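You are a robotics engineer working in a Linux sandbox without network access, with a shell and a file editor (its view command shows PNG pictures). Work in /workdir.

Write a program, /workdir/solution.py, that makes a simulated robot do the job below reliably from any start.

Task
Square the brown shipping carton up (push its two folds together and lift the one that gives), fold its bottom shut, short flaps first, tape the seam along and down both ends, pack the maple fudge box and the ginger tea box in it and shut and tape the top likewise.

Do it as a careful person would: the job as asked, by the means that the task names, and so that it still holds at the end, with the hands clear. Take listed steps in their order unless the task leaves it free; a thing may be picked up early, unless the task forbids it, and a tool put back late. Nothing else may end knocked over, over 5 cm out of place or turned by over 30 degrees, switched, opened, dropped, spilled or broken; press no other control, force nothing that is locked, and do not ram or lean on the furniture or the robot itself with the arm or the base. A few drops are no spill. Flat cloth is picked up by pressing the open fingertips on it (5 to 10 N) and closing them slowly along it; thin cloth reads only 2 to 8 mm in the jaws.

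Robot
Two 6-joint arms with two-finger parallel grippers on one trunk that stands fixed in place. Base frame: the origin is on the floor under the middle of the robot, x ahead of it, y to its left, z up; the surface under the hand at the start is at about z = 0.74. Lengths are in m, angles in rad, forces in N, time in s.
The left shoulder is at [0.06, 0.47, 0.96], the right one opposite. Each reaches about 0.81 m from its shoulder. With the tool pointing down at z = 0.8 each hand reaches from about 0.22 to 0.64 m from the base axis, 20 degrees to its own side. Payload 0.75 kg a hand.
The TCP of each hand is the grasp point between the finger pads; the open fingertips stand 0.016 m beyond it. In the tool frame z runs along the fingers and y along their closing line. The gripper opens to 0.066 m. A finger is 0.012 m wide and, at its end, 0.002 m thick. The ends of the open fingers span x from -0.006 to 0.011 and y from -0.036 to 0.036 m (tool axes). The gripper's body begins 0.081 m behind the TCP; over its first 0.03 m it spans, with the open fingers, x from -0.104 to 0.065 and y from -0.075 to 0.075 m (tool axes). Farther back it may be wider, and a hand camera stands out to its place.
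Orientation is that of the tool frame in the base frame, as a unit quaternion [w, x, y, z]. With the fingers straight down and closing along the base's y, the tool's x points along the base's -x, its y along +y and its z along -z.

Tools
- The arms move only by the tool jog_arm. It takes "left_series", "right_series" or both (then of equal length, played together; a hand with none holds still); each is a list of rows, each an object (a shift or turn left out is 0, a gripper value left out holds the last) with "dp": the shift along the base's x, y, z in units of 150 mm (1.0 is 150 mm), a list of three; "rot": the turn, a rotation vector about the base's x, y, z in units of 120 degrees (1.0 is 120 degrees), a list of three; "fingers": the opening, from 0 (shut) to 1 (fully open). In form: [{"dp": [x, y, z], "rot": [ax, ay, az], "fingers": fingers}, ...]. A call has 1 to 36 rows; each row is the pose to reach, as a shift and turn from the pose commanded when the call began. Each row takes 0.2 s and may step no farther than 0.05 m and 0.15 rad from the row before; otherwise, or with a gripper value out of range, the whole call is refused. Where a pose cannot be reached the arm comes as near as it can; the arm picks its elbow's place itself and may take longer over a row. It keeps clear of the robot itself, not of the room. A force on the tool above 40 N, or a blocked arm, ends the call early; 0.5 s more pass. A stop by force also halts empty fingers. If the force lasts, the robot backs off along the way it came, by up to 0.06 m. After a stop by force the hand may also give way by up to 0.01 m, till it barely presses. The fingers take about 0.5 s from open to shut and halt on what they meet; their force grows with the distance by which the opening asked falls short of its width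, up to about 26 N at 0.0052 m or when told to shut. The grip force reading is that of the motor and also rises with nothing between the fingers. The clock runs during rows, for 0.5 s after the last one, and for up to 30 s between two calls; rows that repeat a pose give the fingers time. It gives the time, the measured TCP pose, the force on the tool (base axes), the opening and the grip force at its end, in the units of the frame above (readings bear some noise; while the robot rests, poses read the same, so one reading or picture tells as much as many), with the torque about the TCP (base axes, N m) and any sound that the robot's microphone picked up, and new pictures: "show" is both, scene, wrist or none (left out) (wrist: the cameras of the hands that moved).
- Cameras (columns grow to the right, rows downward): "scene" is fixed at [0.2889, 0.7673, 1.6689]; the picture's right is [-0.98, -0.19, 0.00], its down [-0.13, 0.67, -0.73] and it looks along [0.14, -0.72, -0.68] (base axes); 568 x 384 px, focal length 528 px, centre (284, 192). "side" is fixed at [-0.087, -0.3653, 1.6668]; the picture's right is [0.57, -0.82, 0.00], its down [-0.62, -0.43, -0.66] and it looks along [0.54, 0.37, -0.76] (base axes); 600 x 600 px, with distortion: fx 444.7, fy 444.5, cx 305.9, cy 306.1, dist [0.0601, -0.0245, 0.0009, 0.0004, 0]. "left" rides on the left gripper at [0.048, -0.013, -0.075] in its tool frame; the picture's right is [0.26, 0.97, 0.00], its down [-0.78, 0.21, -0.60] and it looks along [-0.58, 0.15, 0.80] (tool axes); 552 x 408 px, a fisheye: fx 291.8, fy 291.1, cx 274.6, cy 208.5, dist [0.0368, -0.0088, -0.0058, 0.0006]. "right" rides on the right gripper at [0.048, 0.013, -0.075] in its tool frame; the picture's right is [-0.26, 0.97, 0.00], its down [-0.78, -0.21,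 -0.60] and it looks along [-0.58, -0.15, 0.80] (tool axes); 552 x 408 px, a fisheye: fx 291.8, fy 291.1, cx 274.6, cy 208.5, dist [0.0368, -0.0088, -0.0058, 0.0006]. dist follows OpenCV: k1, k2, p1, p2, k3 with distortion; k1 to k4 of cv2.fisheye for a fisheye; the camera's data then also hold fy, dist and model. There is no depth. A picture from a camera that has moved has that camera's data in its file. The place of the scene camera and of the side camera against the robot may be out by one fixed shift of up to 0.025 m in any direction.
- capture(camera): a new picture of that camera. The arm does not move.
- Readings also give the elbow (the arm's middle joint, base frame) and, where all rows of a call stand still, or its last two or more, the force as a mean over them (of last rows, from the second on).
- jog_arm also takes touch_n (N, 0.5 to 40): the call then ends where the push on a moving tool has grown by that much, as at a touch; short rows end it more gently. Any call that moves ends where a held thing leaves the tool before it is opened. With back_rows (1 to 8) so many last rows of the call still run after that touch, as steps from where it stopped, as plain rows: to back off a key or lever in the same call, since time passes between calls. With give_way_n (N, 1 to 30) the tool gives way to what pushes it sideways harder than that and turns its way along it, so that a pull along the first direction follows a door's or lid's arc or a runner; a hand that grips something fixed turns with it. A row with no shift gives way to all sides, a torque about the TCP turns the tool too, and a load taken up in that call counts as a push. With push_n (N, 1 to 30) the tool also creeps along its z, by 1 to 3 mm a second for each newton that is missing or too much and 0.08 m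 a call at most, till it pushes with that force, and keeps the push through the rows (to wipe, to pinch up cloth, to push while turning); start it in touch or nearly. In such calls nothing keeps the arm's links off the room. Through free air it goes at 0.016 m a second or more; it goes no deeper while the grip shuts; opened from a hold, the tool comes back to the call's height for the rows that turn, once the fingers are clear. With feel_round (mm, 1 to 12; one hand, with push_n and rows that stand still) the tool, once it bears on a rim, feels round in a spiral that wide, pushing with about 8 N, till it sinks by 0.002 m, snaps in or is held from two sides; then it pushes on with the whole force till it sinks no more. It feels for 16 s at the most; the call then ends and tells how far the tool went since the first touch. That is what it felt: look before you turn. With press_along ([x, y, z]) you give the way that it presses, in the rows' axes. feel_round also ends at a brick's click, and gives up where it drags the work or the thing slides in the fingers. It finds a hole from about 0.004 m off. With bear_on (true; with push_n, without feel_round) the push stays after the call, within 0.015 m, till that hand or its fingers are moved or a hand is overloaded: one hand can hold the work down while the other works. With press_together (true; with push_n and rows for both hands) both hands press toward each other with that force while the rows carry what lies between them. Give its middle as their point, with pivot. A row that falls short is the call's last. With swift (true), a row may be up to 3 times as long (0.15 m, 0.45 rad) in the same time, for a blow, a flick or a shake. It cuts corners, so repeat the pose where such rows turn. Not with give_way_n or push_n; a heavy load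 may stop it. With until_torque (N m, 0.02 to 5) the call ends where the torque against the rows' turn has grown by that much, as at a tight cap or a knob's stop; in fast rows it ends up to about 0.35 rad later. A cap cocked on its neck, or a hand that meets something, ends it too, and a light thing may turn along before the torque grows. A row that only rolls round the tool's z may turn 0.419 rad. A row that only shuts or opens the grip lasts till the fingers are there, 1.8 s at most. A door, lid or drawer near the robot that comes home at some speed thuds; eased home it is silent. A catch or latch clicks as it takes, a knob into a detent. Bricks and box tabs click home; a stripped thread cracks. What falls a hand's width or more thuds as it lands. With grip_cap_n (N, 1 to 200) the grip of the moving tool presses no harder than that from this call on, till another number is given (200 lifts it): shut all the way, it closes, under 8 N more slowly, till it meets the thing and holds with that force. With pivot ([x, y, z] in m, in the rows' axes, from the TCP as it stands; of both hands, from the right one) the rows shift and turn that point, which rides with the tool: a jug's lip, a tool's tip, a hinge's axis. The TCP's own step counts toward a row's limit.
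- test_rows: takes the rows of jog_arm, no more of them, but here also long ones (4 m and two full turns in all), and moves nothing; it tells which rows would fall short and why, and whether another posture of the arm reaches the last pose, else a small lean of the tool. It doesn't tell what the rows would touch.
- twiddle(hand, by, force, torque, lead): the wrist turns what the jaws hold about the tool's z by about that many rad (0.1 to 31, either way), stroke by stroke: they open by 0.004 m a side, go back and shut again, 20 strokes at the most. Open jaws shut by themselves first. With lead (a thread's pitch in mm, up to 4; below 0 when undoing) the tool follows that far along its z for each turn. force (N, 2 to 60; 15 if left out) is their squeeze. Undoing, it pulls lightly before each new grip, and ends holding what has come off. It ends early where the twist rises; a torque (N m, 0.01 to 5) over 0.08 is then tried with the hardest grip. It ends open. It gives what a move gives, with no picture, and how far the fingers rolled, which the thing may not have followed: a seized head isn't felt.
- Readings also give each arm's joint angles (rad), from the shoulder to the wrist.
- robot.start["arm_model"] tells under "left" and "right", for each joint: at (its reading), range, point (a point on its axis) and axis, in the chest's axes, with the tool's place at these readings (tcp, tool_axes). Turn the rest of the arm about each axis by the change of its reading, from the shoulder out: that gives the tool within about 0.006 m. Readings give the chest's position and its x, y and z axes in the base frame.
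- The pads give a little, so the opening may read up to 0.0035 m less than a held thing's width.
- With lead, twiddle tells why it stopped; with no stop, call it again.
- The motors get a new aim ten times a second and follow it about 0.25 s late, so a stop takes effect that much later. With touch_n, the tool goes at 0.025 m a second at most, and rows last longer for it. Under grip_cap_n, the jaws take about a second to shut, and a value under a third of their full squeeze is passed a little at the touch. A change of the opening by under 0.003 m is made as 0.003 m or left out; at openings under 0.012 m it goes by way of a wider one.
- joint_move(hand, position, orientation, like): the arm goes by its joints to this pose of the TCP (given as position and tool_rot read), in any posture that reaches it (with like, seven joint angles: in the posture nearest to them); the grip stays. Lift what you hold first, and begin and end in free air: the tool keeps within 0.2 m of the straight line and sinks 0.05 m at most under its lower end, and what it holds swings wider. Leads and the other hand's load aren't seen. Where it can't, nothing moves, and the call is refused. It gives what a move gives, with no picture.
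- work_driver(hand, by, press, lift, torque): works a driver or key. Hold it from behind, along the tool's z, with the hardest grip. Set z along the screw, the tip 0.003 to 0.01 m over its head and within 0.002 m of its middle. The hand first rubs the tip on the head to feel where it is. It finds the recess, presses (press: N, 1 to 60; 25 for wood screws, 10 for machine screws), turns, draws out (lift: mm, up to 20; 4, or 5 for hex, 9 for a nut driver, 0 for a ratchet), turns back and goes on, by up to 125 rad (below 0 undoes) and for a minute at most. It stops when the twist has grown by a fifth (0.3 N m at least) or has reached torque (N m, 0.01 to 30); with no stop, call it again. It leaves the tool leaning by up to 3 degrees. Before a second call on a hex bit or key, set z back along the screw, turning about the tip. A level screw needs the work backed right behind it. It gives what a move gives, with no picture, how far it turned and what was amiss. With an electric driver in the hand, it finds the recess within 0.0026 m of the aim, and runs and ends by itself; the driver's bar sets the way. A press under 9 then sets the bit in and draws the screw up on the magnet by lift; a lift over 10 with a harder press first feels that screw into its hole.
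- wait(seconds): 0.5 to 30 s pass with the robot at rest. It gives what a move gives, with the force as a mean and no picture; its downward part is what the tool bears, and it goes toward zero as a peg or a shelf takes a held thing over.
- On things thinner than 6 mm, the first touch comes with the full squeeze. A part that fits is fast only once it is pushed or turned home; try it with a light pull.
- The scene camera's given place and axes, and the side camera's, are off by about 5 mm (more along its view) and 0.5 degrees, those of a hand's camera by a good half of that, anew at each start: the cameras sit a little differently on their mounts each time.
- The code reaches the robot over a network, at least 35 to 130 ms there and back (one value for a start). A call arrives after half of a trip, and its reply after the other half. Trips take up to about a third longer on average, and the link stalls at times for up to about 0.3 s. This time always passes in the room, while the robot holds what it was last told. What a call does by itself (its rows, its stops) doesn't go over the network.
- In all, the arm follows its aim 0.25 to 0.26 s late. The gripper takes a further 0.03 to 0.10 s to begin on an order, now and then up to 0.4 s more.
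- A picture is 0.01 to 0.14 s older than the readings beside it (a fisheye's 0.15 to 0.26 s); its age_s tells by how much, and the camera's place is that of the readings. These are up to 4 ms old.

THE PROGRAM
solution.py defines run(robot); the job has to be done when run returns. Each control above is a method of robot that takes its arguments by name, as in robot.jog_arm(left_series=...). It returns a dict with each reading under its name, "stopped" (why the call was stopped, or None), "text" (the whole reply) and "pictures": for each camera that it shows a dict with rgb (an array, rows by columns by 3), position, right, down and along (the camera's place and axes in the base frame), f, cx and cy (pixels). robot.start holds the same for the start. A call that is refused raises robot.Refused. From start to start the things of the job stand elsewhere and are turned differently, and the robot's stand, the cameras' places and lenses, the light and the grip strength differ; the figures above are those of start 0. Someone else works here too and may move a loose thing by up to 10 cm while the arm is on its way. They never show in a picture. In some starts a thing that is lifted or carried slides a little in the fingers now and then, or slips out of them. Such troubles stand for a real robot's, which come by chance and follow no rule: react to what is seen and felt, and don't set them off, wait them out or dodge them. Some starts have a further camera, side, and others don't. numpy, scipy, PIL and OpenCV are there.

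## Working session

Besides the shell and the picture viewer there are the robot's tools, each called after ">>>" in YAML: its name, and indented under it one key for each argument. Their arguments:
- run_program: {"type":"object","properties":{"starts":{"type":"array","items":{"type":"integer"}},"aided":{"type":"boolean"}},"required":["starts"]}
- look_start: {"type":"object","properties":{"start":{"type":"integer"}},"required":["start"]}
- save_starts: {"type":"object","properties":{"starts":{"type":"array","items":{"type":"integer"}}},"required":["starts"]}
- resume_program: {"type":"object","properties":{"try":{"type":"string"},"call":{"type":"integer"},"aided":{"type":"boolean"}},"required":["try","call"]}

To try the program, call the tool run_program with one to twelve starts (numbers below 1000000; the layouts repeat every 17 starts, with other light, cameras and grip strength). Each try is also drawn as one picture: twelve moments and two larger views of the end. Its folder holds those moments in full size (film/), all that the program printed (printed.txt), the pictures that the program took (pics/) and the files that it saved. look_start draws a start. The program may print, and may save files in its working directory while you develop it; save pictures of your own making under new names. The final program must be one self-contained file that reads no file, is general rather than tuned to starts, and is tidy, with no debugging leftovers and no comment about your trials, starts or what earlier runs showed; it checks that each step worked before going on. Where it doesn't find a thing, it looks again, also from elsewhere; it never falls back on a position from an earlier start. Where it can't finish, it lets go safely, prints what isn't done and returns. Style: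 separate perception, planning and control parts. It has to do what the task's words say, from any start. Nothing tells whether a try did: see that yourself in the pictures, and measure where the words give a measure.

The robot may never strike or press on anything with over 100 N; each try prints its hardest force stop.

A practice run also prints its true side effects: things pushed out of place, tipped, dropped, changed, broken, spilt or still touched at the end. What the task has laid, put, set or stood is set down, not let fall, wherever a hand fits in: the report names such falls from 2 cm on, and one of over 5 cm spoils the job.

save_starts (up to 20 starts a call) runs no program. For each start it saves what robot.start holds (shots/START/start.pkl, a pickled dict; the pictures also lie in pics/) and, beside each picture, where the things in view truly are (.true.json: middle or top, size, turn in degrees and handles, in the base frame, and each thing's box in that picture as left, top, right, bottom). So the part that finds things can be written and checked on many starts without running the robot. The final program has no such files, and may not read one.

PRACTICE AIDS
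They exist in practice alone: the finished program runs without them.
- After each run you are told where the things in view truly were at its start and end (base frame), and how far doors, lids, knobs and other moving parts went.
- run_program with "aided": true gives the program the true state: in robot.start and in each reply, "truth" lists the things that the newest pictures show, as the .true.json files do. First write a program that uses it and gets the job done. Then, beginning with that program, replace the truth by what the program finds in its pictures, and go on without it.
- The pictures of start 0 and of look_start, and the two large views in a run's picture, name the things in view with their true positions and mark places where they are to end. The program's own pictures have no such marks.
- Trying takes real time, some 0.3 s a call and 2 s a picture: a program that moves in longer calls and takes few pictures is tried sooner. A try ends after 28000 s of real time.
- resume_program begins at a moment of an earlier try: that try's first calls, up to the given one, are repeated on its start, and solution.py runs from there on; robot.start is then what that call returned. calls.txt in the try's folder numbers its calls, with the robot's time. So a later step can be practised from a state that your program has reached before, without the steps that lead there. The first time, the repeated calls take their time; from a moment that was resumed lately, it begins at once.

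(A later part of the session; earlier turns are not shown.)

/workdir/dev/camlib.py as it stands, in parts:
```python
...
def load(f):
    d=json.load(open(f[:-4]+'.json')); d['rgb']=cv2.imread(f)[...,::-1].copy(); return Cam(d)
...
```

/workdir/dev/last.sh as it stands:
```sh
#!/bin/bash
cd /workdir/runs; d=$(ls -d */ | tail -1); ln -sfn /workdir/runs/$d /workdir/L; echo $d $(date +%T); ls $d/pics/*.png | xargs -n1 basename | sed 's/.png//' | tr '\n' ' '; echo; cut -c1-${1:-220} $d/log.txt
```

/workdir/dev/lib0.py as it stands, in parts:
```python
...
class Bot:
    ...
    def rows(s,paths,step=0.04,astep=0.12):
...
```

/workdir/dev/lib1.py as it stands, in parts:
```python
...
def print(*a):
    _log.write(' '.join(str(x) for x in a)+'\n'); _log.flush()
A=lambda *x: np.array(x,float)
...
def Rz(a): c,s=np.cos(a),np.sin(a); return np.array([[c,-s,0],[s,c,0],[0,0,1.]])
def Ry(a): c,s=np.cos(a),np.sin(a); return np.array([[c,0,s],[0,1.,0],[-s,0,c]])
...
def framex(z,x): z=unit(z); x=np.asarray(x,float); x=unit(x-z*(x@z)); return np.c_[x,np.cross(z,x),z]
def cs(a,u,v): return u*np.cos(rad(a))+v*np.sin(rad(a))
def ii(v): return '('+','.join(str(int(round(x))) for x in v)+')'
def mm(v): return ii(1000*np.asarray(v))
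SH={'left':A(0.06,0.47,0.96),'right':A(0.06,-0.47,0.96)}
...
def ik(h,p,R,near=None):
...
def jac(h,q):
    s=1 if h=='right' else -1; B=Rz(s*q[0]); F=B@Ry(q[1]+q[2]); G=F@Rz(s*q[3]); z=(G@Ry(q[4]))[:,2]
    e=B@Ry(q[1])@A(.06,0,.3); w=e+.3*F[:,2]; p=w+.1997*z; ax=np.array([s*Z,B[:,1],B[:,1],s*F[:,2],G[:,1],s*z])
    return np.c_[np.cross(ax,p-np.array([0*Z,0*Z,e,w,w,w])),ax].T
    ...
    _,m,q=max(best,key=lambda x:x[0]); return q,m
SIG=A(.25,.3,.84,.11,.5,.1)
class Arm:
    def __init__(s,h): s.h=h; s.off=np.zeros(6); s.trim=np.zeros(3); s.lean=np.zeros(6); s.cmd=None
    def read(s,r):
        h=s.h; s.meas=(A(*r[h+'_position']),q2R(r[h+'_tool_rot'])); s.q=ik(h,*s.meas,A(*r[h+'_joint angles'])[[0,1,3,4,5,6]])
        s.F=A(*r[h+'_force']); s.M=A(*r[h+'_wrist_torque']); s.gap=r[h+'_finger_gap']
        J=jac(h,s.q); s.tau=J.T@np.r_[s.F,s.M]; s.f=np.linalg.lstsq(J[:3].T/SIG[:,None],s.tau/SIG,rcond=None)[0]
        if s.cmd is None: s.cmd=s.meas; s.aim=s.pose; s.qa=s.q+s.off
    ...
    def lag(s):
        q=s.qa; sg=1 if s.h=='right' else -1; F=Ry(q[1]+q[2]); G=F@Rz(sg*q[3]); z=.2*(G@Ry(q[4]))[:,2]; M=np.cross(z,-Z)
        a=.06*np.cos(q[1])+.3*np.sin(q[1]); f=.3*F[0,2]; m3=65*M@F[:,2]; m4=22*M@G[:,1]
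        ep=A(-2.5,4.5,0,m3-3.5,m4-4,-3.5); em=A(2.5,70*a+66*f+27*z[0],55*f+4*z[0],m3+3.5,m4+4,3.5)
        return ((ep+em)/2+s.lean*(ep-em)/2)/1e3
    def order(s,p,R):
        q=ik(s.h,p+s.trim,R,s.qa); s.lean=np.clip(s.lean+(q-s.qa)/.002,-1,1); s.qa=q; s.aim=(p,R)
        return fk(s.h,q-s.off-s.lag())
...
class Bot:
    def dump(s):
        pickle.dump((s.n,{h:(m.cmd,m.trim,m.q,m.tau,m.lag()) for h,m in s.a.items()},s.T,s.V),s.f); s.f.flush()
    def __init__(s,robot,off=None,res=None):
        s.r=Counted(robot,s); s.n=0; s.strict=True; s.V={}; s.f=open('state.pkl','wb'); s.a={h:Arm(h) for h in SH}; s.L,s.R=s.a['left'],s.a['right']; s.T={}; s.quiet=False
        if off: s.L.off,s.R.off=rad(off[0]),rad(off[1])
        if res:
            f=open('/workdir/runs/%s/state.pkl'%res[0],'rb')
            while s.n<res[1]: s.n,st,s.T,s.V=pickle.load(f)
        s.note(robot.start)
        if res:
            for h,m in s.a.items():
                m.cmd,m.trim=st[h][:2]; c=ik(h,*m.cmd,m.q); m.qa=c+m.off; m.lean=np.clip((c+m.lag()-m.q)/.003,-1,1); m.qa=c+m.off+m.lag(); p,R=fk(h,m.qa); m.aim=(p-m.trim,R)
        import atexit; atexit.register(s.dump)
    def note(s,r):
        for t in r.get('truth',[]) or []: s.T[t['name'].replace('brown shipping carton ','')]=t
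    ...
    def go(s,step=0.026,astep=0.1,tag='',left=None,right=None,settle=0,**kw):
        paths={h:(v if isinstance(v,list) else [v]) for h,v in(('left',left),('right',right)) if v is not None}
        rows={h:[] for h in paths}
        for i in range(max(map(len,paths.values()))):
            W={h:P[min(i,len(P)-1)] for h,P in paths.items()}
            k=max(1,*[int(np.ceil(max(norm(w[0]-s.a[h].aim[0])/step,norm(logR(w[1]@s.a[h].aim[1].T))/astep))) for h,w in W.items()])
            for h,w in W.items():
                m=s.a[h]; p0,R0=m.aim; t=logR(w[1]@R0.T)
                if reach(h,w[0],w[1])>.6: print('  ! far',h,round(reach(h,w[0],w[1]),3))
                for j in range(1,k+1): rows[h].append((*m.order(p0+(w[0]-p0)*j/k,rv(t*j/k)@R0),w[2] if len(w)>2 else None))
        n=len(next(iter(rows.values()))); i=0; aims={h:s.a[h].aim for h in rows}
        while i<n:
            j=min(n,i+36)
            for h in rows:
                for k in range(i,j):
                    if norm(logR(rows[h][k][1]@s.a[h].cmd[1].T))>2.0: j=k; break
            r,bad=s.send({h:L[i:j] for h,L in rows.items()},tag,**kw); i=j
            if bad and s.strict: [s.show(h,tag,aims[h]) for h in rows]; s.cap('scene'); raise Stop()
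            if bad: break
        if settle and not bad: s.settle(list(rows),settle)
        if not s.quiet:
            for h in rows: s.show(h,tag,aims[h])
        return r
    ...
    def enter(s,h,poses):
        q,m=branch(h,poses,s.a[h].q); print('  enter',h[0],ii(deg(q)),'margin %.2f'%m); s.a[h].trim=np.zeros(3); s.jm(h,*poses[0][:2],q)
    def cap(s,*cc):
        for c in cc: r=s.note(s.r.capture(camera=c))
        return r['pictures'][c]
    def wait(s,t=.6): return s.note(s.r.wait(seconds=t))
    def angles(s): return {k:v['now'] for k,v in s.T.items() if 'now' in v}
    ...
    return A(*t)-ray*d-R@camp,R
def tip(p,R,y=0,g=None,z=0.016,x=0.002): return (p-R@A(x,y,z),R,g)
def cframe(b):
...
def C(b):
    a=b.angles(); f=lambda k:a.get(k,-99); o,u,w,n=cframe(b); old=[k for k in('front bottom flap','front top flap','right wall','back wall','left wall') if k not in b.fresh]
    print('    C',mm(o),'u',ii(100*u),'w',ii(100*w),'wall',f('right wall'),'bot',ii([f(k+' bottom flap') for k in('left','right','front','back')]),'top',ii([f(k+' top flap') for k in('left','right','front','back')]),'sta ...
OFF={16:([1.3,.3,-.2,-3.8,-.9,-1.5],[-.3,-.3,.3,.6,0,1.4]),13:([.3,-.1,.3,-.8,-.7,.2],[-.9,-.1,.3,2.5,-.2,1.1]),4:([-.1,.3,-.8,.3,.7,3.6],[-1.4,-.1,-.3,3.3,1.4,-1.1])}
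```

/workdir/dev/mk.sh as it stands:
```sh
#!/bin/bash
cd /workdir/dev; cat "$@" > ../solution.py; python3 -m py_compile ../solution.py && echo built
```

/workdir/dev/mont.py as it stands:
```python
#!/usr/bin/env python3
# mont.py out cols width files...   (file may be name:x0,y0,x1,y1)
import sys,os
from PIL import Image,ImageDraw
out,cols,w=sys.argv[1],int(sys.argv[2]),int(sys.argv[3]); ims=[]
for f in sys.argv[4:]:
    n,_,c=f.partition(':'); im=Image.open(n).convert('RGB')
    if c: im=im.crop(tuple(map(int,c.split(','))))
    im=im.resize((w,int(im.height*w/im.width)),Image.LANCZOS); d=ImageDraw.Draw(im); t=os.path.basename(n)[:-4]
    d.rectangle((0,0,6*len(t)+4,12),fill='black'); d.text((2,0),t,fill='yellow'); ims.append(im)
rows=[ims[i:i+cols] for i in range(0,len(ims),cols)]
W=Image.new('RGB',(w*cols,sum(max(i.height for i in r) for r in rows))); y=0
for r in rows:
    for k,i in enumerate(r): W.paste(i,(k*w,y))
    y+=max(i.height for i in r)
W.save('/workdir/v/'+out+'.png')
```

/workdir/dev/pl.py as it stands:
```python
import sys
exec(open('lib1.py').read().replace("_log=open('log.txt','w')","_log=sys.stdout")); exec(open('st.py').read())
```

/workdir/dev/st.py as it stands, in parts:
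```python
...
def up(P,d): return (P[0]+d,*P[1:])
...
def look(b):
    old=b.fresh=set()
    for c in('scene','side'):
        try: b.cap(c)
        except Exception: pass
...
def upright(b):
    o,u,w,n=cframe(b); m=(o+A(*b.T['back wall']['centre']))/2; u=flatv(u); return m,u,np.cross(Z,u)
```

View /workdir/v/a.png

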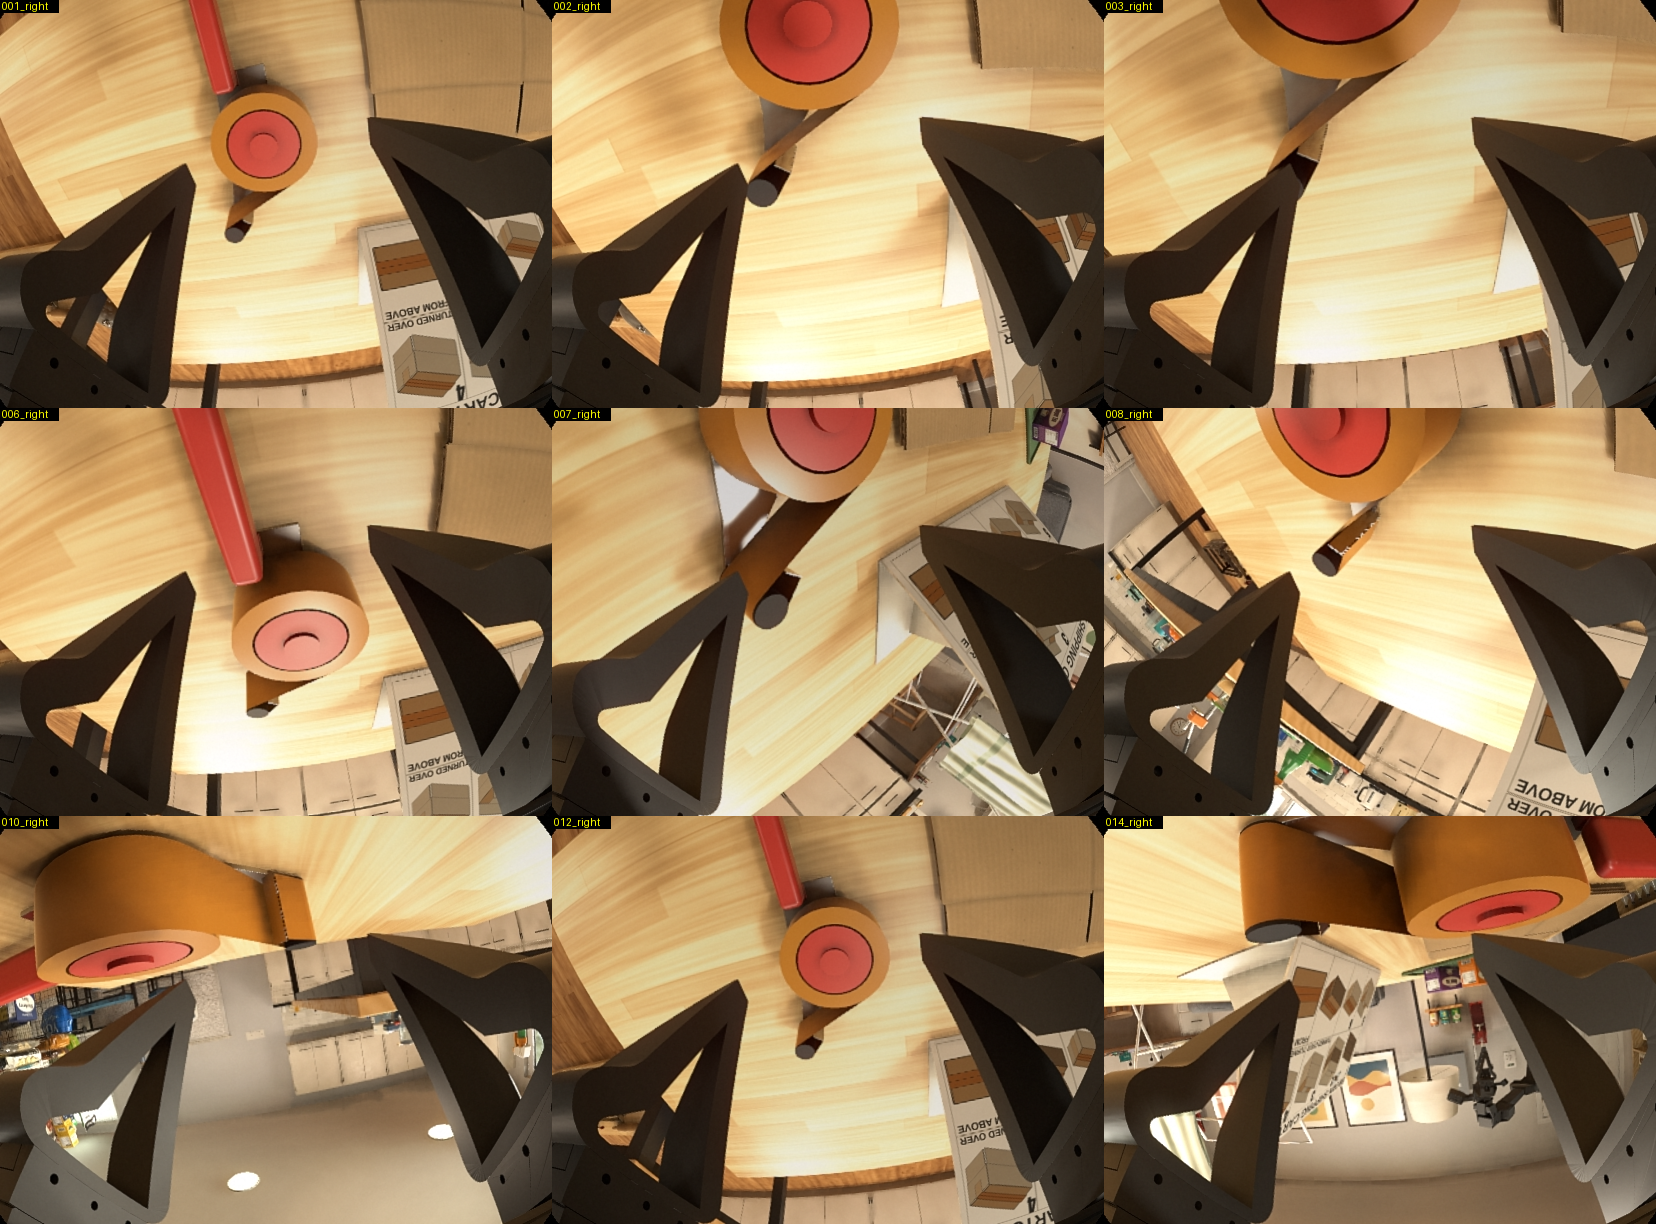

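```bash
cd /workdir; P=runs/002_start3/pics; Q=runs/007_start3/pics; python3 dev/mont.py a 3 552 $P/004_right.png $P/011_right.png $P/015_right.png $Q/029_left.png $Q/036_left.png $Q/042_left.png; cat dev/g1.py | head -60
```

```text
from camlib import *
import pickle
T=[]
for i,(pic,m,t,(p,R)) in enumerate(pickle.load(open('../L/id.pkl','rb'))):
    c=Cam(pic); Q=t[1]@m[1].T; c.p=t[0]+Q@(c.p-m[0]); c.R=Q@c.R; v=R[:,0] if i==2 else R[:,1]
    im=ortho(c,p-.27*R[:,2]-.125*v,R[:,2],v,620,500,.0005); im=(255*(im/255.)**.6).astype(np.uint8)
    o=im.copy(); o[10::20]=(0,255,255); o[:,::20]=(0,255,255); o[50::100]=(255,0,0); o[:,40::100]=(255,0,0); T.append(cv2.addWeighted(im,.7,o,.3,0))
save('a',np.vstack([np.hstack(T[:2]),np.hstack(T[2:])]))
```

View /workdir/v/a.png

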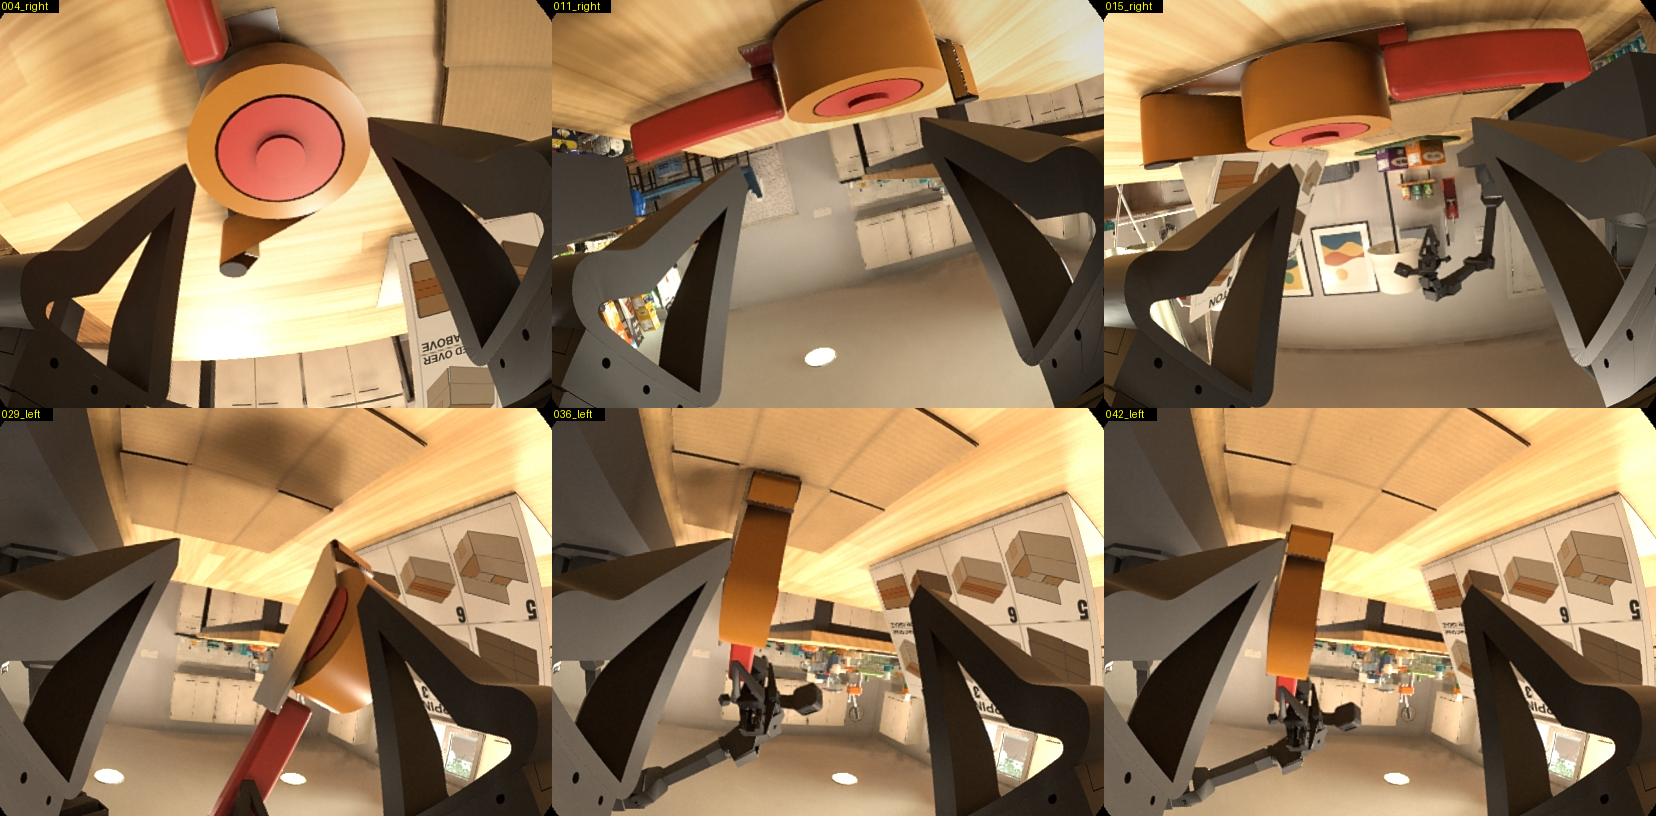

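```bash
cd /workdir; for d in 005 006 007; do echo == $d; cat runs/${d}_start3/log.txt runs/${d}_start3/printed.txt 2>/dev/null | cut -c1-190 | head -34; done; tail -32 runs/007_start3/solution.py
```

```text
== 005
3  l p(302,-27,916) e(-2,-2,5) r(0,0,-2) F(0,0,0) T(0,-1,-4) g66.0
3  r p(262,-588,871) e(0,-2,6) r(0,0,0) F(1,0,1) T(1,7,4) g46.0
5  r p(262,-587,773) e(0,0,8) r(1,-1,0) F(1,-1,0) T(1,6,7) g46.0
6  r p(262,-587,772) e(0,0,7) r(1,-1,0) F(0,-1,5) T(-18,-3,-5) g22.4
   gun (360,-568,769) -2.0 0 0.74 
12  r p(494,-586,1004) e(-6,1,-6) r(1,1,0) F(-5,1,-5) T(-13,23,1) g21.6
   gun (551,-563,913) 5.0 57 0.767 
14  r p(498,-586,1070) e(-2,0,-5) r(1,1,0) F(-6,0,-6) T(-11,17,-1) g21.6
   gun (555,-563,978) 4.0 57 0.833 
18  r p(361,-351,1025) e(1,-1,-5) r(0,1,0) F(4,1,-4) T(-7,31,-4) g21.6
   gun (401,-337,923) 0.0 68 0.768 
  !  stopped in row 10 (right hand): the force on the tool changed by as much as was asked; the commanded pose now lies on the row's line, as far along as the tool got
21  r p(359,-350,994) e(-1,1,44) r(0,0,0) F(-2,0,2) T(-18,-25,1) g21.6
   gun (403,-336,893) 0.0 66 0.74 
23  r p(359,-317,995) e(0,-7,0) r(-1,0,-1) F(-3,-3,-1) T(-56,-11,-12) g21.6
   gun (403,-306,893) -4.0 66 0.739 
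25  r p(359,-278,995) e(0,-9,0) r(-1,0,-1) F(-3,-2,-1) T(-58,-17,-18) g21.6
   gun (405,-270,893) -5.0 66 0.738 
27  r p(359,-237,994) e(-1,-7,0) r(-1,0,-1) F(-1,-3,-3) T(-40,-19,-8) g22.0
   gun (406,-231,893) -8.0 65 0.737 
28  r p(357,-233,1010) e(-2,-4,-4) r(-1,1,0) F(-1,-1,-5) T(-3,8,1) g21.6
   gun (399,-224,906) -5.0 68 0.75 
30  r p(358,-232,1029) e(-1,-3,-6) r(-1,1,0) F(-2,-1,-6) T(-3,12,-1) g21.6
   gun (400,-223,925) -5.0 68 0.769 
31  r p(359,-232,1048) e(-1,-2,-6) r(-1,1,0) F(-2,-1,-7) T(-5,10,2) g21.6
   gun (400,-223,944) -5.0 68 0.788 
33  r p(359,-193,1052) e(0,-3,-3) r(-1,0,0) F(-3,-3,-6) T(1,13,1) g21.6
   gun (402,-184,948) -4.0 68 0.792 
35  r p(358,-152,1049) e(-2,-3,-5) r(-1,0,0) F(-3,-4,-6) T(1,12,1) g21.6
   gun (400,-144,946) -4.0 68 0.789 
== 006
38  l p(367,54,909) e(-1,1,3) r(0,1,0) F(-3,2,1) T(-3,-3,4) g66.0
38  r p(332,-100,1032) e(2,0,2) r(0,-1,-1) F(-3,-3,-5) T(-9,-4,2) g21.6
   gun (334,-91,923) -69.0 90 0.767  (320,-175,742)
  !  stopped in row 6 (right hand): the force on the tool changed by as much as was asked; the commanded pose now lies on the row's line, as far along as the tool got
40  r p(333,-98,1012) e(3,2,42) r(0,0,-1) F(-1,-1,-2) T(-2,-5,0) g21.6
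   gun (333,-90,902) -79.0 90 0.747  (320,-175,742)
42  r p(330,-136,1013) e(-3,2,1) r(0,0,0) F(3,4,7) T(-19,15,-1) g21.6
   gun (329,-126,904) -91.0 90 0.749  (320,-175,742)
43  r p(329,-174,1014) e(-4,4,2) r(1,0,1) F(3,5,6) T(-14,-11,3) g21.6
   gun (328,-164,905) -96.0 90 0.751  (320,-175,742)
45  r p(331,-215,1014) e(-2,3,2) r(0,0,0) F(3,2,6) T(-21,-6,5) g21.6
   gun (330,-205,905) -99.0 90 0.751  (320,-175,742)
47  r p(332,-219,1027) e(-1,-1,-4) r(0,1,0) F(-2,-1,-6) T(-3,-12,-6) g21.6
   gun (330,-209,918) -109.0 91 0.763  (320,-175,742)
48  r p(333,-218,1047) e(0,-1,-5) r(0,0,1) F(-1,-2,-6) T(-5,-13,-3) g21.6
   gun (331,-209,938) -105.0 91 0.783  (320,-175,742)
50  r p(333,-218,1070) e(0,0,-2) r(0,0,0) F(-3,-2,-6) T(-6,-7,-6) g21.6
   gun (332,-209,961) -96.0 90 0.806  (320,-175,742)
52  r p(337,-254,1067) e(4,4,-4) r(0,1,0) F(4,2,-3) T(-5,5,0) g21.6
   gun (334,-244,959) -124.0 91 0.803  (320,-175,742)
54  r p(336,-297,1069) e(4,1,-3) r(0,1,0) F(4,2,-3) T(-8,7,-4) g21.6
   gun (332,-286,961) -136.0 91 0.805  (320,-175,742)
== 007
40  r p(332,-268,1012) e(4,-1,5) r(-1,1,-2) F(1,1,-3) T(-50,-5,-1) g21.6
   gun (322,-179,945) 95.0 89  (320,-175,742)
  !  stopped in row 14 (right hand): the force on the tool changed by as much as was asked; the commanded pose now lies on the row's line, as far along as the tool got
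43  r p(328,-264,957) e(0,2,30) r(1,0,-1) F(-1,0,-1) T(28,-11,-14) g21.6
   gun (317,-172,894) 96.0 88  (320,-175,742)
0.7486747936214833
45  r p(330,-303,958) e(2,4,2) r(0,0,0) F(3,1,1) T(52,0,-11) g21.6
   gun (318,-210,896) 97.0 88  (320,-175,742)
47  r p(331,-344,958) e(3,2,2) r(0,0,0) F(3,0,1) T(51,2,-11) g21.6
   gun (319,-251,897) 96.0 88  (320,-175,742)
49  r p(328,-384,958) e(0,2,2) r(0,0,0) F(1,0,-1) T(35,-3,-8) g21.6
   gun (317,-290,898) 96.0 89  (320,-175,742)
51  r p(327,-387,976) e(-1,0,-5) r(-1,2,-1) F(1,0,-6) T(-45,-12,-6) g21.6
   gun (314,-295,912) 98.0 90  (320,-175,742)
52  r p(329,-388,999) e(1,-2,-6) r(-1,2,-1) F(0,0,-7) T(-57,-11,1) g21.6
   gun (316,-298,934) 98.0 91  (320,-175,742)
55  r p(328,-436,1005) e(0,0,-1) r(-1,1,-1) F(-3,1,-6) T(-45,-14,-6) g21.6
   gun (318,-344,941) 96.0 90  (320,-175,742)
57  r p(331,-359,1040) e(3,-2,-3) r(-1,2,-1) F(-1,0,-5) T(-28,-15,-6) g21.6
   gun (318,-299,946) 103.0 93  (320,-175,742)
60  r p(329,-270,1051) e(1,-1,0) r(-1,0,0) F(-2,-1,-5) T(-7,-13,-3) g21.6
   gun (320,-251,942) 141.0 94  (320,-175,742)
62  r p(331,-185,1028) e(3,-2,-1) r(0,0,1) F(-3,-4,-5) T(17,-11,5) g21.6
   gun (325,-206,919) -102.0 96  (320,-175,742)
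  !  right hand out of reach, approached as far as the arm can: row 5 (row 5: joint 5 at its end (1 is at the shoulder); short by 0.01 m and 0.035 rad)
63  r p(330,-153,1004) e(2,-42,25) r(11,0,1) F(-5,-5,-5) T(29,-12,3) g21.6
   gun (325,-191,899) -96.0 96  (320,-175,742)
def ik(h,p,R):
    s=1 if h=='right' else -1; w=p-0.1997*R[:,2]-SH[h]; a=np.arctan2(w[1],w[0]); r=np.hypot(w[0],w[1]); d=np.linalg.norm(w); L1=np.hypot(.06,.3); L2=.3
    d2=min(d,L1+L2-1e-4); e=np.arccos((d2*d2-L1*L1-L2*L2)/(2*L1*L2)); up=np.arctan2(r,w[2])-np.arctan2(L2*np.sin(e),L1+L2*np.cos(e)); o=np.arctan2(.06,.3)
    M=(Rz(a)@Ry(up+e)).T@R
    return A(s*a,up-o,0,e+o,s*np.arctan2(M[1,2],M[0,2]),np.arccos(np.clip(M[2,2],-1,1)),s*np.arctan2(M[2,1],-M[2,0])),d
Z=A(0,0,1)
def lookpose(h,t,ray,d,up=None):
    """tool pose whose camera sees t along ray at distance d, image upside-down-level"""
    s=1 if h=='right' else -1; camp=A(0.048,0.013*s,-0.075); c=unit([-0.40,-0.11*s,0.91])
    Ft=framex(c,[-1,-0.26*s,0]); ray=unit(ray); Fw=framex(ray,Z if up is None else up); R=Fw@Ft.T
    return A(*t)-ray*d-R@camp,R

def ii(v): return '('+','.join(str(int(round(x))) for x in v)+')'
def mm(v): return ii(1000*np.asarray(v))
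def run(robot):
    b=Bot(robot); b.cap('scene')
    def G(): g=b.T['red tape gun']; print('   gun',mm(g['centre']),g['yaw'],g['tilt'],[b.T[k] for k in b.T if 'tape' in k and 'gun' not in k] or '',mm(b.T['brown shipping carton']['centre']))
    R0=Rz(rad(4))@Ry(rad(23))@frame(-Z,[0,1,0]); off=R0.T@A(0.002,-0.043,-0.250)
    def P(x,y,z,a):
        R=rv([rad(a),0,0])@R0; return A(x,y,z)-R@off,R
    b.go(right=[P(0.33,-0.2,0.82,20),P(0.33,-0.12,0.80,45)],step=0.015,astep=0.05,show='scene'); G()
    r=b.go(right=P(0.33,-0.12,0.72,45),step=0.005,touch_n=5,show='scene'); G()
    p,R=b.pose('right'); z=(p+R@off)[2]-0.004; print(z)
    for i in range(1,4):
        b.go(right=P(0.33,-0.12-0.04*i,z,45),step=0.006,show='scene'); G()
    b.cap('left')
    for i in range(1,3):
        r=b.go(right=P(0.33,-0.24,z+0.025*i,45),step=0.006,show='scene'); G(); b.cap('left')
    b.go(right=P(0.33,-0.29,z+0.05,45),step=0.006,show='scene'); G(); b.cap('left')
    for a in (25,5,-15,-35):
        b.go(right=P(0.33,-0.29,z+0.05,a),step=0.01,show='scene'); G()
    b.cap('left')
```

```bash
cd /workdir/dev; cat > k1.py <<'EOF'
exec(open('pl.py').read())
import glob
D={h:[] for h in SH}
for f in sorted(glob.glob('../runs/*/state.pkl')):
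    fh=open(f,'rb')
    while True:
        try: x=pickle.load(fh)
        except Exception: break
        st=x[1]
        for h in SH:
            if len(st[h])<5: continue
            cmd,trim,q,tau,lag=st[h]
            D[h].append((ik(h,*cmd,q),q,tau,int(f.split('start')[1].split('/')[0])))
for h in SH:
    c,q,tau,s=(np.array(v) for v in zip(*D[h])); e=q-c; ok=abs(e).max(1)<.2; print(h,len(c),ok.sum(),set(s))
    c,q,tau,e,s=c[ok],q[ok],tau[ok],e[ok],s[ok]
    G=[]
    for x in q:
        sg=1 if h=='right' else -1; F=Ry(x[1]+x[2]); Gm=F@Rz(sg*x[3]); z=.2*(Gm@Ry(x[4]))[:,2]; M=np.cross(z,-Z)
        G.append([.06*np.cos(x[1])+.3*np.sin(x[1]),.3*F[0,2],z[0],sg*M@F[:,2],M@Gm[:,1]])
    G=np.array(G)
    for j,cols in enumerate([[],[0,1,2],[1,2],[3],[4],[]]):
        M=np.c_[tau[:,j],G[:,cols],np.ones(len(q))]; w=np.ones(len(q))
        for it in range(10):
            k=np.linalg.lstsq(M*w[:,None],e[:,j]*w,rcond=None)[0]; r=e[:,j]-M@k; w=1/np.sqrt(1+(r/.002)**2)
        print(j,'kp %.1f'%(1/k[0]),k[1:]*1e3,'res mrad %.2f'%(np.median(abs(r))*1e3),'tau rng',np.percentile(tau[:,j],[2,25,50,75,98]))
EOF
python3 k1.py
```

```text
left 162 136 {np.int64(4), np.int64(13)}
0 kp 75.0 [2.0164] res mrad 3.24 tau rng [-3.3258 -0.4845 -0.2013  0.0768  0.916 ]
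1 kp 211.3 [-191.532   -22.3046   36.5157   59.2608] res mrad 5.45 tau rng [-8.6175 -0.603   0.0407  0.4085  1.1979]
2 kp 125.9 [29.2554 26.9061 -3.3025] res mrad 3.42 tau rng [-3.6883 -0.5047 -0.0086  0.3878  1.368 ]
3 kp 56.7 [151.7567  12.1269] res mrad 4.42 tau rng [-0.5125 -0.0701  0.0219  0.1159  1.1519]
4 kp 235.4 [-2.7897 -1.0497] res mrad 1.93 tau rng [-0.8709 -0.2901 -0.0507  0.5039  1.2784]
5 kp 35.0 [3.2503] res mrad 3.58 tau rng [-0.0599 -0.0207 -0.0009  0.0213  0.2497]
right 162 152 {np.int64(4), np.int64(13)}
0 kp 80.9 [0.573] res mrad 4.07 tau rng [-2.9428 -0.6111 -0.1852  0.0883  0.6251]
1 kp 193.0 [-41.0077  62.9844 -25.4498  13.2424] res mrad 5.23 tau rng [-8.2494 -1.1701 -0.3667  0.2521  0.9904]
2 kp 262.2 [-6.417  14.9643  6.8241] res mrad 4.15 tau rng [-3.3193 -0.812  -0.304   0.159   1.2294]
3 kp 107.6 [27.1395  0.2616] res mrad 3.99 tau rng [-0.8108 -0.099   0.0381  0.187   0.9348]
4 kp 145.6 [24.7367  0.1301] res mrad 2.76 tau rng [-1.2223 -0.3232  0.0664  0.3619  1.6519]
5 kp 15.2 [-1.2441] res mrad 3.89 tau rng [-0.0742 -0.014   0.0104  0.0347  0.2638]
```

```bash
cd /workdir/dev; cat > k2.py <<'EOF'
exec(open('pl.py').read())
for f in ['../runs/022_start4/state.pkl','../runs/026_start4/state.pkl']:
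    fh=open(f,'rb')
    while True:
        try: x=pickle.load(fh)
        except Exception: break
        h='right'; cmd,trim,q,tau,lag=x[1][h]; c=ik(h,*cmd,q)
        if (28<=x[0]<=44 and '022' in f) or ('026' in f and x[0] in(75,76,77,78,79)): print(x[0],'q',ii(deg(q)),'e',ii(1e3*(q-c)),'lag',ii(1e3*lag),'tau',np.round(tau,2))
EOF
python3 k2.py
```

```text
28 q (36,30,95,27,43,106) e (2,32,14,2,-3,-7) lag (-2,32,14,0,-4,-4) tau [-0.14  0.77  0.21 -0.06 -0.18  0.02]
29 q (36,30,95,27,43,106) e (667,251,-395,-350,-234,2392) lag (2,24,0,-9,-6,4) tau [-0.07  0.56  0.06 -0.04 -0.19 -0.01]
30 q (-2,17,118,46,56,-31) e (3,27,1,-6,-8,4) lag (-2,4,8,-8,2,4) tau [-0.29  0.06 -1.08  0.17 -0.77 -0.03]
31 q (-2,32,118,56,47,-47) e (-2,1,10,-8,2,6) lag (-2,4,8,-8,2,4) tau [ 0.08 -0.15  0.63 -0.12  0.44  0.04]
32 q (-2,32,119,56,47,-47) e (-2,3,11,-6,0,2) lag (-2,4,8,-8,2,4) tau [ 0.06 -0.08  0.63 -0.2   0.39 -0.02]
33 q (-2,32,118,56,47,-47) e (-2,4,10,-6,1,3) lag (-2,4,8,-7,2,4) tau [ 0.32 -0.14  0.7  -0.16  0.49 -0.02]
34 q (-2,34,118,58,46,-49) e (-2,-1,11,-7,1,9) lag (-2,9,8,-7,2,-4) tau [ 0.16 -0.73  1.3  -0.3   0.97  0.03]
35 q (-1,34,118,58,45,-48) e (-26,5,8,-16,6,9) lag (-2,25,8,-7,2,-4) tau [-2.46 -4.06  0.59 -0.59  1.11  0.03]
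36 q (2,34,118,61,43,-47) e (-51,24,11,-14,-3,-7) lag (-2,25,8,-8,2,-4) tau [-2.95  1.    0.42 -0.81 -1.23 -0.07]
37 q (3,34,118,61,42,-45) e (-77,31,14,-23,-6,-10) lag (-2,25,0,-1,-6,-4) tau [-4.8   1.32  1.23 -1.39 -1.69 -0.1 ]
38 q (4,32,118,60,43,-42) e (-78,28,2,-13,-19,-9) lag (2,25,0,-1,-6,-4) tau [-5.55  0.41  0.03 -1.14 -2.15 -0.05]
39 q (4,28,118,57,45,-38) e (-56,29,0,-13,-8,-9) lag (-2,26,12,-2,-5,-4) tau [-3.54  0.13 -0.38 -0.71 -1.34 -0.02]
40 q (9,20,116,52,49,-26) e (-31,25,11,-4,-1,-4) lag (-2,27,13,-3,3,-4) tau [-1.85 -0.1  -0.18 -0.43 -0.53 -0.04]
41 q (16,17,112,49,49,-14) e (-22,20,10,-5,5,0) lag (-2,4,14,-3,4,-4) tau [-1.3  -1.26 -0.54 -0.03  0.01  0.03]
42 q (25,20,104,49,45,-5) e (-20,-10,7,2,7,0) lag (-2,4,14,-9,4,-4) tau [-0.33 -4.81 -1.33  0.45  0.98 -0.01]
43 q (28,23,102,49,44,-3) e (-16,-8,-4,1,13,3) lag (-2,4,14,-9,4,-4) tau [-1.01 -5.55 -2.42  0.62  0.54  0.01]
44 q (29,23,102,49,43,-3) e (-7,-4,-6,2,5,7) lag (-2,4,14,-9,4,-4) tau [-0.34 -3.93 -2.73  0.79 -0.12  0.04]
75 q (18,14,111,69,58,66) e (3,24,9,4,-10,-6) lag (2,27,12,-5,-6,-4) tau [-0.16  0.68 -0.29  0.1  -0.54  0.  ]
76 q (18,14,111,69,58,66) e (3,24,9,4,-10,-6) lag (-2,4,15,-2,4,-4) tau [-0.16  0.68 -0.29  0.1  -0.54  0.  ]
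77 q (34,21,97,46,45,96) e (-27,-20,0,22,16,15) lag (-2,4,15,-2,4,-4) tau [-1.63 -8.04 -2.73  0.94  1.92  0.26]
78 q (34,21,97,46,45,96) e (-28,-20,-1,21,10,19) lag (2,29,0,-12,-5,4) tau [-2.34 -8.25 -3.32  0.94  1.49  0.29]
79 q (27,15,105,62,51,78) e (2,28,4,-3,-8,-4) lag (-2,4,15,-2,4,-4) tau [-0.17  0.24 -0.68  0.18 -0.52 -0.  ]
```

```bash
cd /workdir/dev; python3 - <<'EOF'
s=open('lib1.py').read()
s=s.replace("SIG=A(.25,.3,.84,.11,.5,.1)","SIG=A(.25,.3,.84,.11,.5,.1); KP=A(65,190,220,70,150,15)")
s=s.replace("s.lean=np.zeros(6); s.cmd=None","s.lean=np.zeros(6); s.cmd=None; s.load=np.zeros(3)")
s=s.replace("return ((ep+em)/2+s.lean*(ep-em)/2)/1e3","return ((ep+em)/2+s.lean*(ep-em)/2)/1e3+jac(s.h,q)[:3].T@s.load/KP")
s=s.replace("for j in range(1,k+1): rows[h].append((*m.order(","l0=m.load; l1=w[3] if len(w)>3 else l0\n                for j in range(1,k+1): m.load=l0+(l1-l0)*j/k; rows[h].append((*m.order(")
s=s.replace("(m.cmd,m.trim,m.q,m.tau,m.lag())","(m.cmd,m.trim,m.q,m.tau,m.lag(),m.load,m.aim,m.qa,m.lean)")
s=s.replace("m.aim=(p-m.trim,R)\n","m.aim=(p-m.trim,R)\n                if len(st[h])>5: m.load,m.aim,m.qa,m.lean=st[h][5:]\n")
s=s.replace("def tip(p,R,y=0,g=None,z=0.016,x=0.002): return (p-R@A(x,y,z),R,g)","def tip(p,R,y=0,g=None,z=0.016,x=0.002,F=None): return (p-R@A(x,y,z),R,g)+(() if F is None else (F,))")
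open('lib1.py','w').write(s)
EOF
cat > e16.py <<'EOF'
def main(robot):
    b=Bot(robot,OFF[4],('026_start4',94)); b.quiet=True; look(b)
    m,u,f=upright(b); print(mm(m),[mm(b.T[k+' bottom flap']['pivot']-m) for k in('left','right','front','back')])
    b.go(left=up(b.L.aim,.07*Z),right=up(b.R.aim,.07*Z))
    def P(s,a,r=.058,k=1):
        R=framex(cs(55,s*u,-Z),Z); n=cs(a-90,Z,-s*f); return tip(m+.0505*Z+s*.076*f+r*cs(a,Z,-s*f)+.004*n-s*.004*u,R,g=0,x=-.004*np.sin(rad(a)),F=n*k*np.clip(a/8,0,7))
    both=lambda L:dict(left=[P(1,a) for a in L],right=[P(-1,a) for a in L])
    for h,s in(('left',1),('right',-1)): b.enter(h,[up(P(s,-18),.05*Z),P(s,0),P(s,90)])
    b.go(**both([-18]),step=.015,settle=2); b.quiet=False
    for L in([0,12],[25],[45],[70,88]):
        b.go(**both(L),step=.005); C(b)
        if L[-1]-b.angles()['front bottom flap']>30: break
    b.cap('scene'); b.wait(15); C(b); b.go(**both([60,30,0]),step=.01); look(b); C(b); print('calls',b.n)
EOF
./mk.sh lib1.py st.py e16.py
```

```text
built
```

>>> resume_program:
  try: "026_start4"
  call: 94
  aided: true

```text
start 4: the program ran to its end; ended at 389 s after 16 calls; force stops 0; side effects: parcel tray was pushed out of place; picture: runs/027_start4/film.png
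truly, at the start (base frame, m): brown shipping carton middle [0.447, -0.125, 0.742], turned -91.0 degrees; maple fudge box middle [0.535, 0.16, 0.78], turned -136.0 degrees; brown shipping carton inside top [0.403, -0.124, 0.818], turned -91.0 degrees; ginger tea box middle [0.454, 0.244, 0.779], turned -136.0 degrees; treat tray middle [0.492, 0.204, 0.745], turned -136.0 degrees; brown shipping carton back bottom flap middle [0.355, -0.273, 0.751], turned to 0.0 degrees (shut 90.0, open 0.0); brown shipping carton front bottom flap middle [0.359, -0.123, 0.742], turned to 0.0 degrees (shut 90.0, open 0.0); brown shipping carton left bottom flap middle [0.363, -0.088, 0.748], turned to 0.0 degrees (shut 90.0, open 0.0); brown shipping carton right bottom flap middle [0.358, -0.308, 0.744], turned to -0.0 degrees (shut 90.0, open 0.0); brown shipping carton back wall middle [0.444, -0.275, 0.751], turned to 178.0 degrees (shut 90.0, open 0.0); brown shipping carton left wall middle [0.448, -0.09, 0.748], turned to 2.0 degrees (shut 90.0, open 0.0); brown shipping carton right wall middle [0.443, -0.311, 0.744], turned to 2.0 degrees (shut 90.0, open 0.0); brown shipping carton left top flap middle [0.533, -0.092, 0.748], turned to 0.0 degrees (shut 90.0, open 0.0); brown shipping carton back top flap middle [0.532, -0.277, 0.751], turned to 0.0 degrees (shut 90.0, open 0.0); brown shipping carton front top flap middle [0.536, -0.128, 0.742], turned to 0.0 degrees (shut 90.0, open 0.0); brown shipping carton right top flap middle [0.528, -0.312, 0.744], turned to -0.0 degrees (shut 90.0, open 0.0)
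truly, at the end (base frame, m): brown shipping carton middle [0.409, -0.059, 0.866], turned -78.0 degrees; maple fudge box middle [0.527, 0.33, 0.78], turned -140.0 degrees; brown shipping carton inside top [0.484, -0.043, 0.911], turned -78.0 degrees; ginger tea box middle [0.452, 0.419, 0.779], turned -140.0 degrees; brown shipping carton back bottom flap middle [0.561, -0.032, 0.955], turned to -0.0 degrees (shut 90.0, open 0.0); brown shipping carton front bottom flap middle [0.41, -0.059, 0.955], turned to 0.8 degrees (shut 90.0, open 0.0); brown shipping carton left bottom flap middle [0.468, 0.028, 0.924], turned to 74.0 degrees (shut 90.0, open 0.0); brown shipping carton right bottom flap middle [0.502, -0.119, 0.924], turned to 73.0 degrees (shut 90.0, open 0.0); brown shipping carton back wall middle [0.561, -0.032, 0.866], turned to 92.2 degrees (shut 90.0, open 0.0); brown shipping carton left wall middle [0.461, 0.064, 0.866], turned to 87.8 degrees (shut 90.0, open 0.0); brown shipping carton right wall middle [0.509, -0.155, 0.866], turned to 87.8 degrees (shut 90.0, open 0.0); brown shipping carton back top flap middle [0.56, -0.032, 0.778], turned to 1.4 degrees (shut 90.0, open 0.0); brown shipping carton front top flap middle [0.409, -0.059, 0.778], turned to -0.4 degrees (shut 90.0, open 0.0); brown shipping carton left top flap middle [0.461, 0.064, 0.782], turned to -0.0 degrees (shut 90.0, open 0.0); brown shipping carton right top flap middle [0.509, -0.155, 0.782], turned to 0.0 degrees (shut 90.0, open 0.0); carton leaflet middle [0.777, -0.246, 0.873], turned -91.0 degrees
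truly, parts that move: brown shipping carton back bottom flap turns from 90 (shut) to 0 (open) degrees: 0 at the start, -1.3 to 9.2 on the way, -0 at the end; brown shipping carton front bottom flap turns from 90 (shut) to 0 (open) degrees: 0 at the start, -1.5 to 9.7 on the way, 0.8 at the end; brown shipping carton left bottom flap turns from 90 (shut) to 0 (open) degrees: 0 at the start, 0 to 142.7 on the way, 74 at the end; brown shipping carton right bottom flap turns from 90 (shut) to 0 (open) degrees: -0 at the start, -0 to 141.2 on the way, 73 at the end; brown shipping carton back wall turns from 90 (shut) to 0 (open) degrees: 178 at the start, 90.2 to 178 on the way, 92.2 at the end; brown shipping carton left wall turns from 90 (shut) to 0 (open) degrees: 2 at the start, 2 to 89.8 on the way, 87.8 at the end; brown shipping carton right wall turns from 90 (shut) to 0 (open) degrees: 2 at the start, 2 to 89.8 on the way, 87.8 at the end; brown shipping carton left top flap turns from 90 (shut) to 0 (open) degrees: 0 at the start, 0 to 0 on the way, -0 at the end
```

```bash
/workdir/dev/last.sh
```

```text
027_start4/ 13:39:08
130_scene 131_side 141_scene 144_scene 145_side 
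(416,-40,866) ['(-1,112,47)', '(1,-112,47)', '(-76,2,51)', '(77,-2,51)']
  enter l (40,56,13,26,87,134) margin 0.18
  enter r (49,8,92,27,55,128) margin 0.75
  ! far left 0.62
  ! far left 0.61
  ! far left 0.602
368  l p(493,-27,1006) e(10,0,18) r(-3,-3,2) f(8,1,13) g0.0
368  r p(346,-50,989) e(-2,2,1) r(0,1,0) f(-7,-4,2) g0.0
    C (348,-57,869) u (-2,-100,0) w (-2,0,-100) wall 89.8 bot (74,73,10,9) top (0,0,2,7) 
369  l p(444,-53,969) e(-27,-25,-16) r(0,0,-2) f(3,-4,0) g0.0
369  r p(370,-56,985) e(10,-4,0) r(0,0,-1) f(-3,-2,0) g0.0
    C (385,-62,866) u (9,-100,0) w (0,0,-100) wall 87.7 bot (74,73,2,0) top (0,0,0,1) 
371  l p(430,-51,950) e(-23,-22,-26) r(1,1,-1) f(7,-6,2) g0.0
371  r p(388,-56,971) e(10,-5,-5) r(-1,1,-1) f(-5,-3,1) g0.0
    C (407,-61,866) u (18,-98,0) w (0,0,-100) wall 87.5 bot (74,73,1,0) top (0,0,0,1) 
    C (407,-60,866) u (21,-98,0) w (0,0,-100) wall 87.4 bot (74,73,0,0) top (0,0,0,1) 
  ! far left 0.61
388  l p(485,-39,971) e(-10,-12,-17) r(0,0,0) f(-2,2,0) g0.0
388  r p(337,-53,989) e(1,1,1) r(0,0,0) f(4,3,0) g0.0
    C (409,-59,866) u (21,-98,0) w (0,0,-100) wall 87.8 bot (74,73,1,0) top (0,0,0,1) 
calls 110
```

```bash
cd /workdir/dev; cat > e16.py <<'EOF'
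def main(robot):
    b=Bot(robot,OFF[4],('026_start4',94)); b.quiet=True; look(b)
    m,u,f=upright(b); f=-f
    b.go(left=up(b.L.aim,.07*Z),right=up(b.R.aim,.07*Z))
    def P(s,a,r=.058,k=1):
        R=framex(cs(45,s*u,-Z),Z); n=cs(a-90,Z,-s*f); return tip(m+.0505*Z+s*.0765*f+r*cs(a,Z,-s*f)+.004*n-s*.002*u,R,g=0,x=-.004*np.sin(rad(a)),F=n*k*np.clip(a/8,0,7))
    both=lambda L:dict(left=[P(1,a) for a in L],right=[P(-1,a) for a in L])
    for h,s in(('left',1),('right',-1)): b.enter(h,[up(P(s,-18),.05*Z),P(s,0),P(s,90)])
    b.go(**both([-18]),step=.015,settle=2); b.quiet=False
    for L in([0,12],[25],[45],[70,88]):
        b.go(**both(L),step=.005); C(b)
        if L[-1]-b.angles()['front bottom flap']>30: break
    b.cap('scene'); b.wait(15); C(b); b.go(**both([a for a in(60,30,0) if a<L[-1]]),step=.01); look(b); C(b); print('calls',b.n)
EOF
./mk.sh lib1.py st.py e16.py
```

```text
built
```

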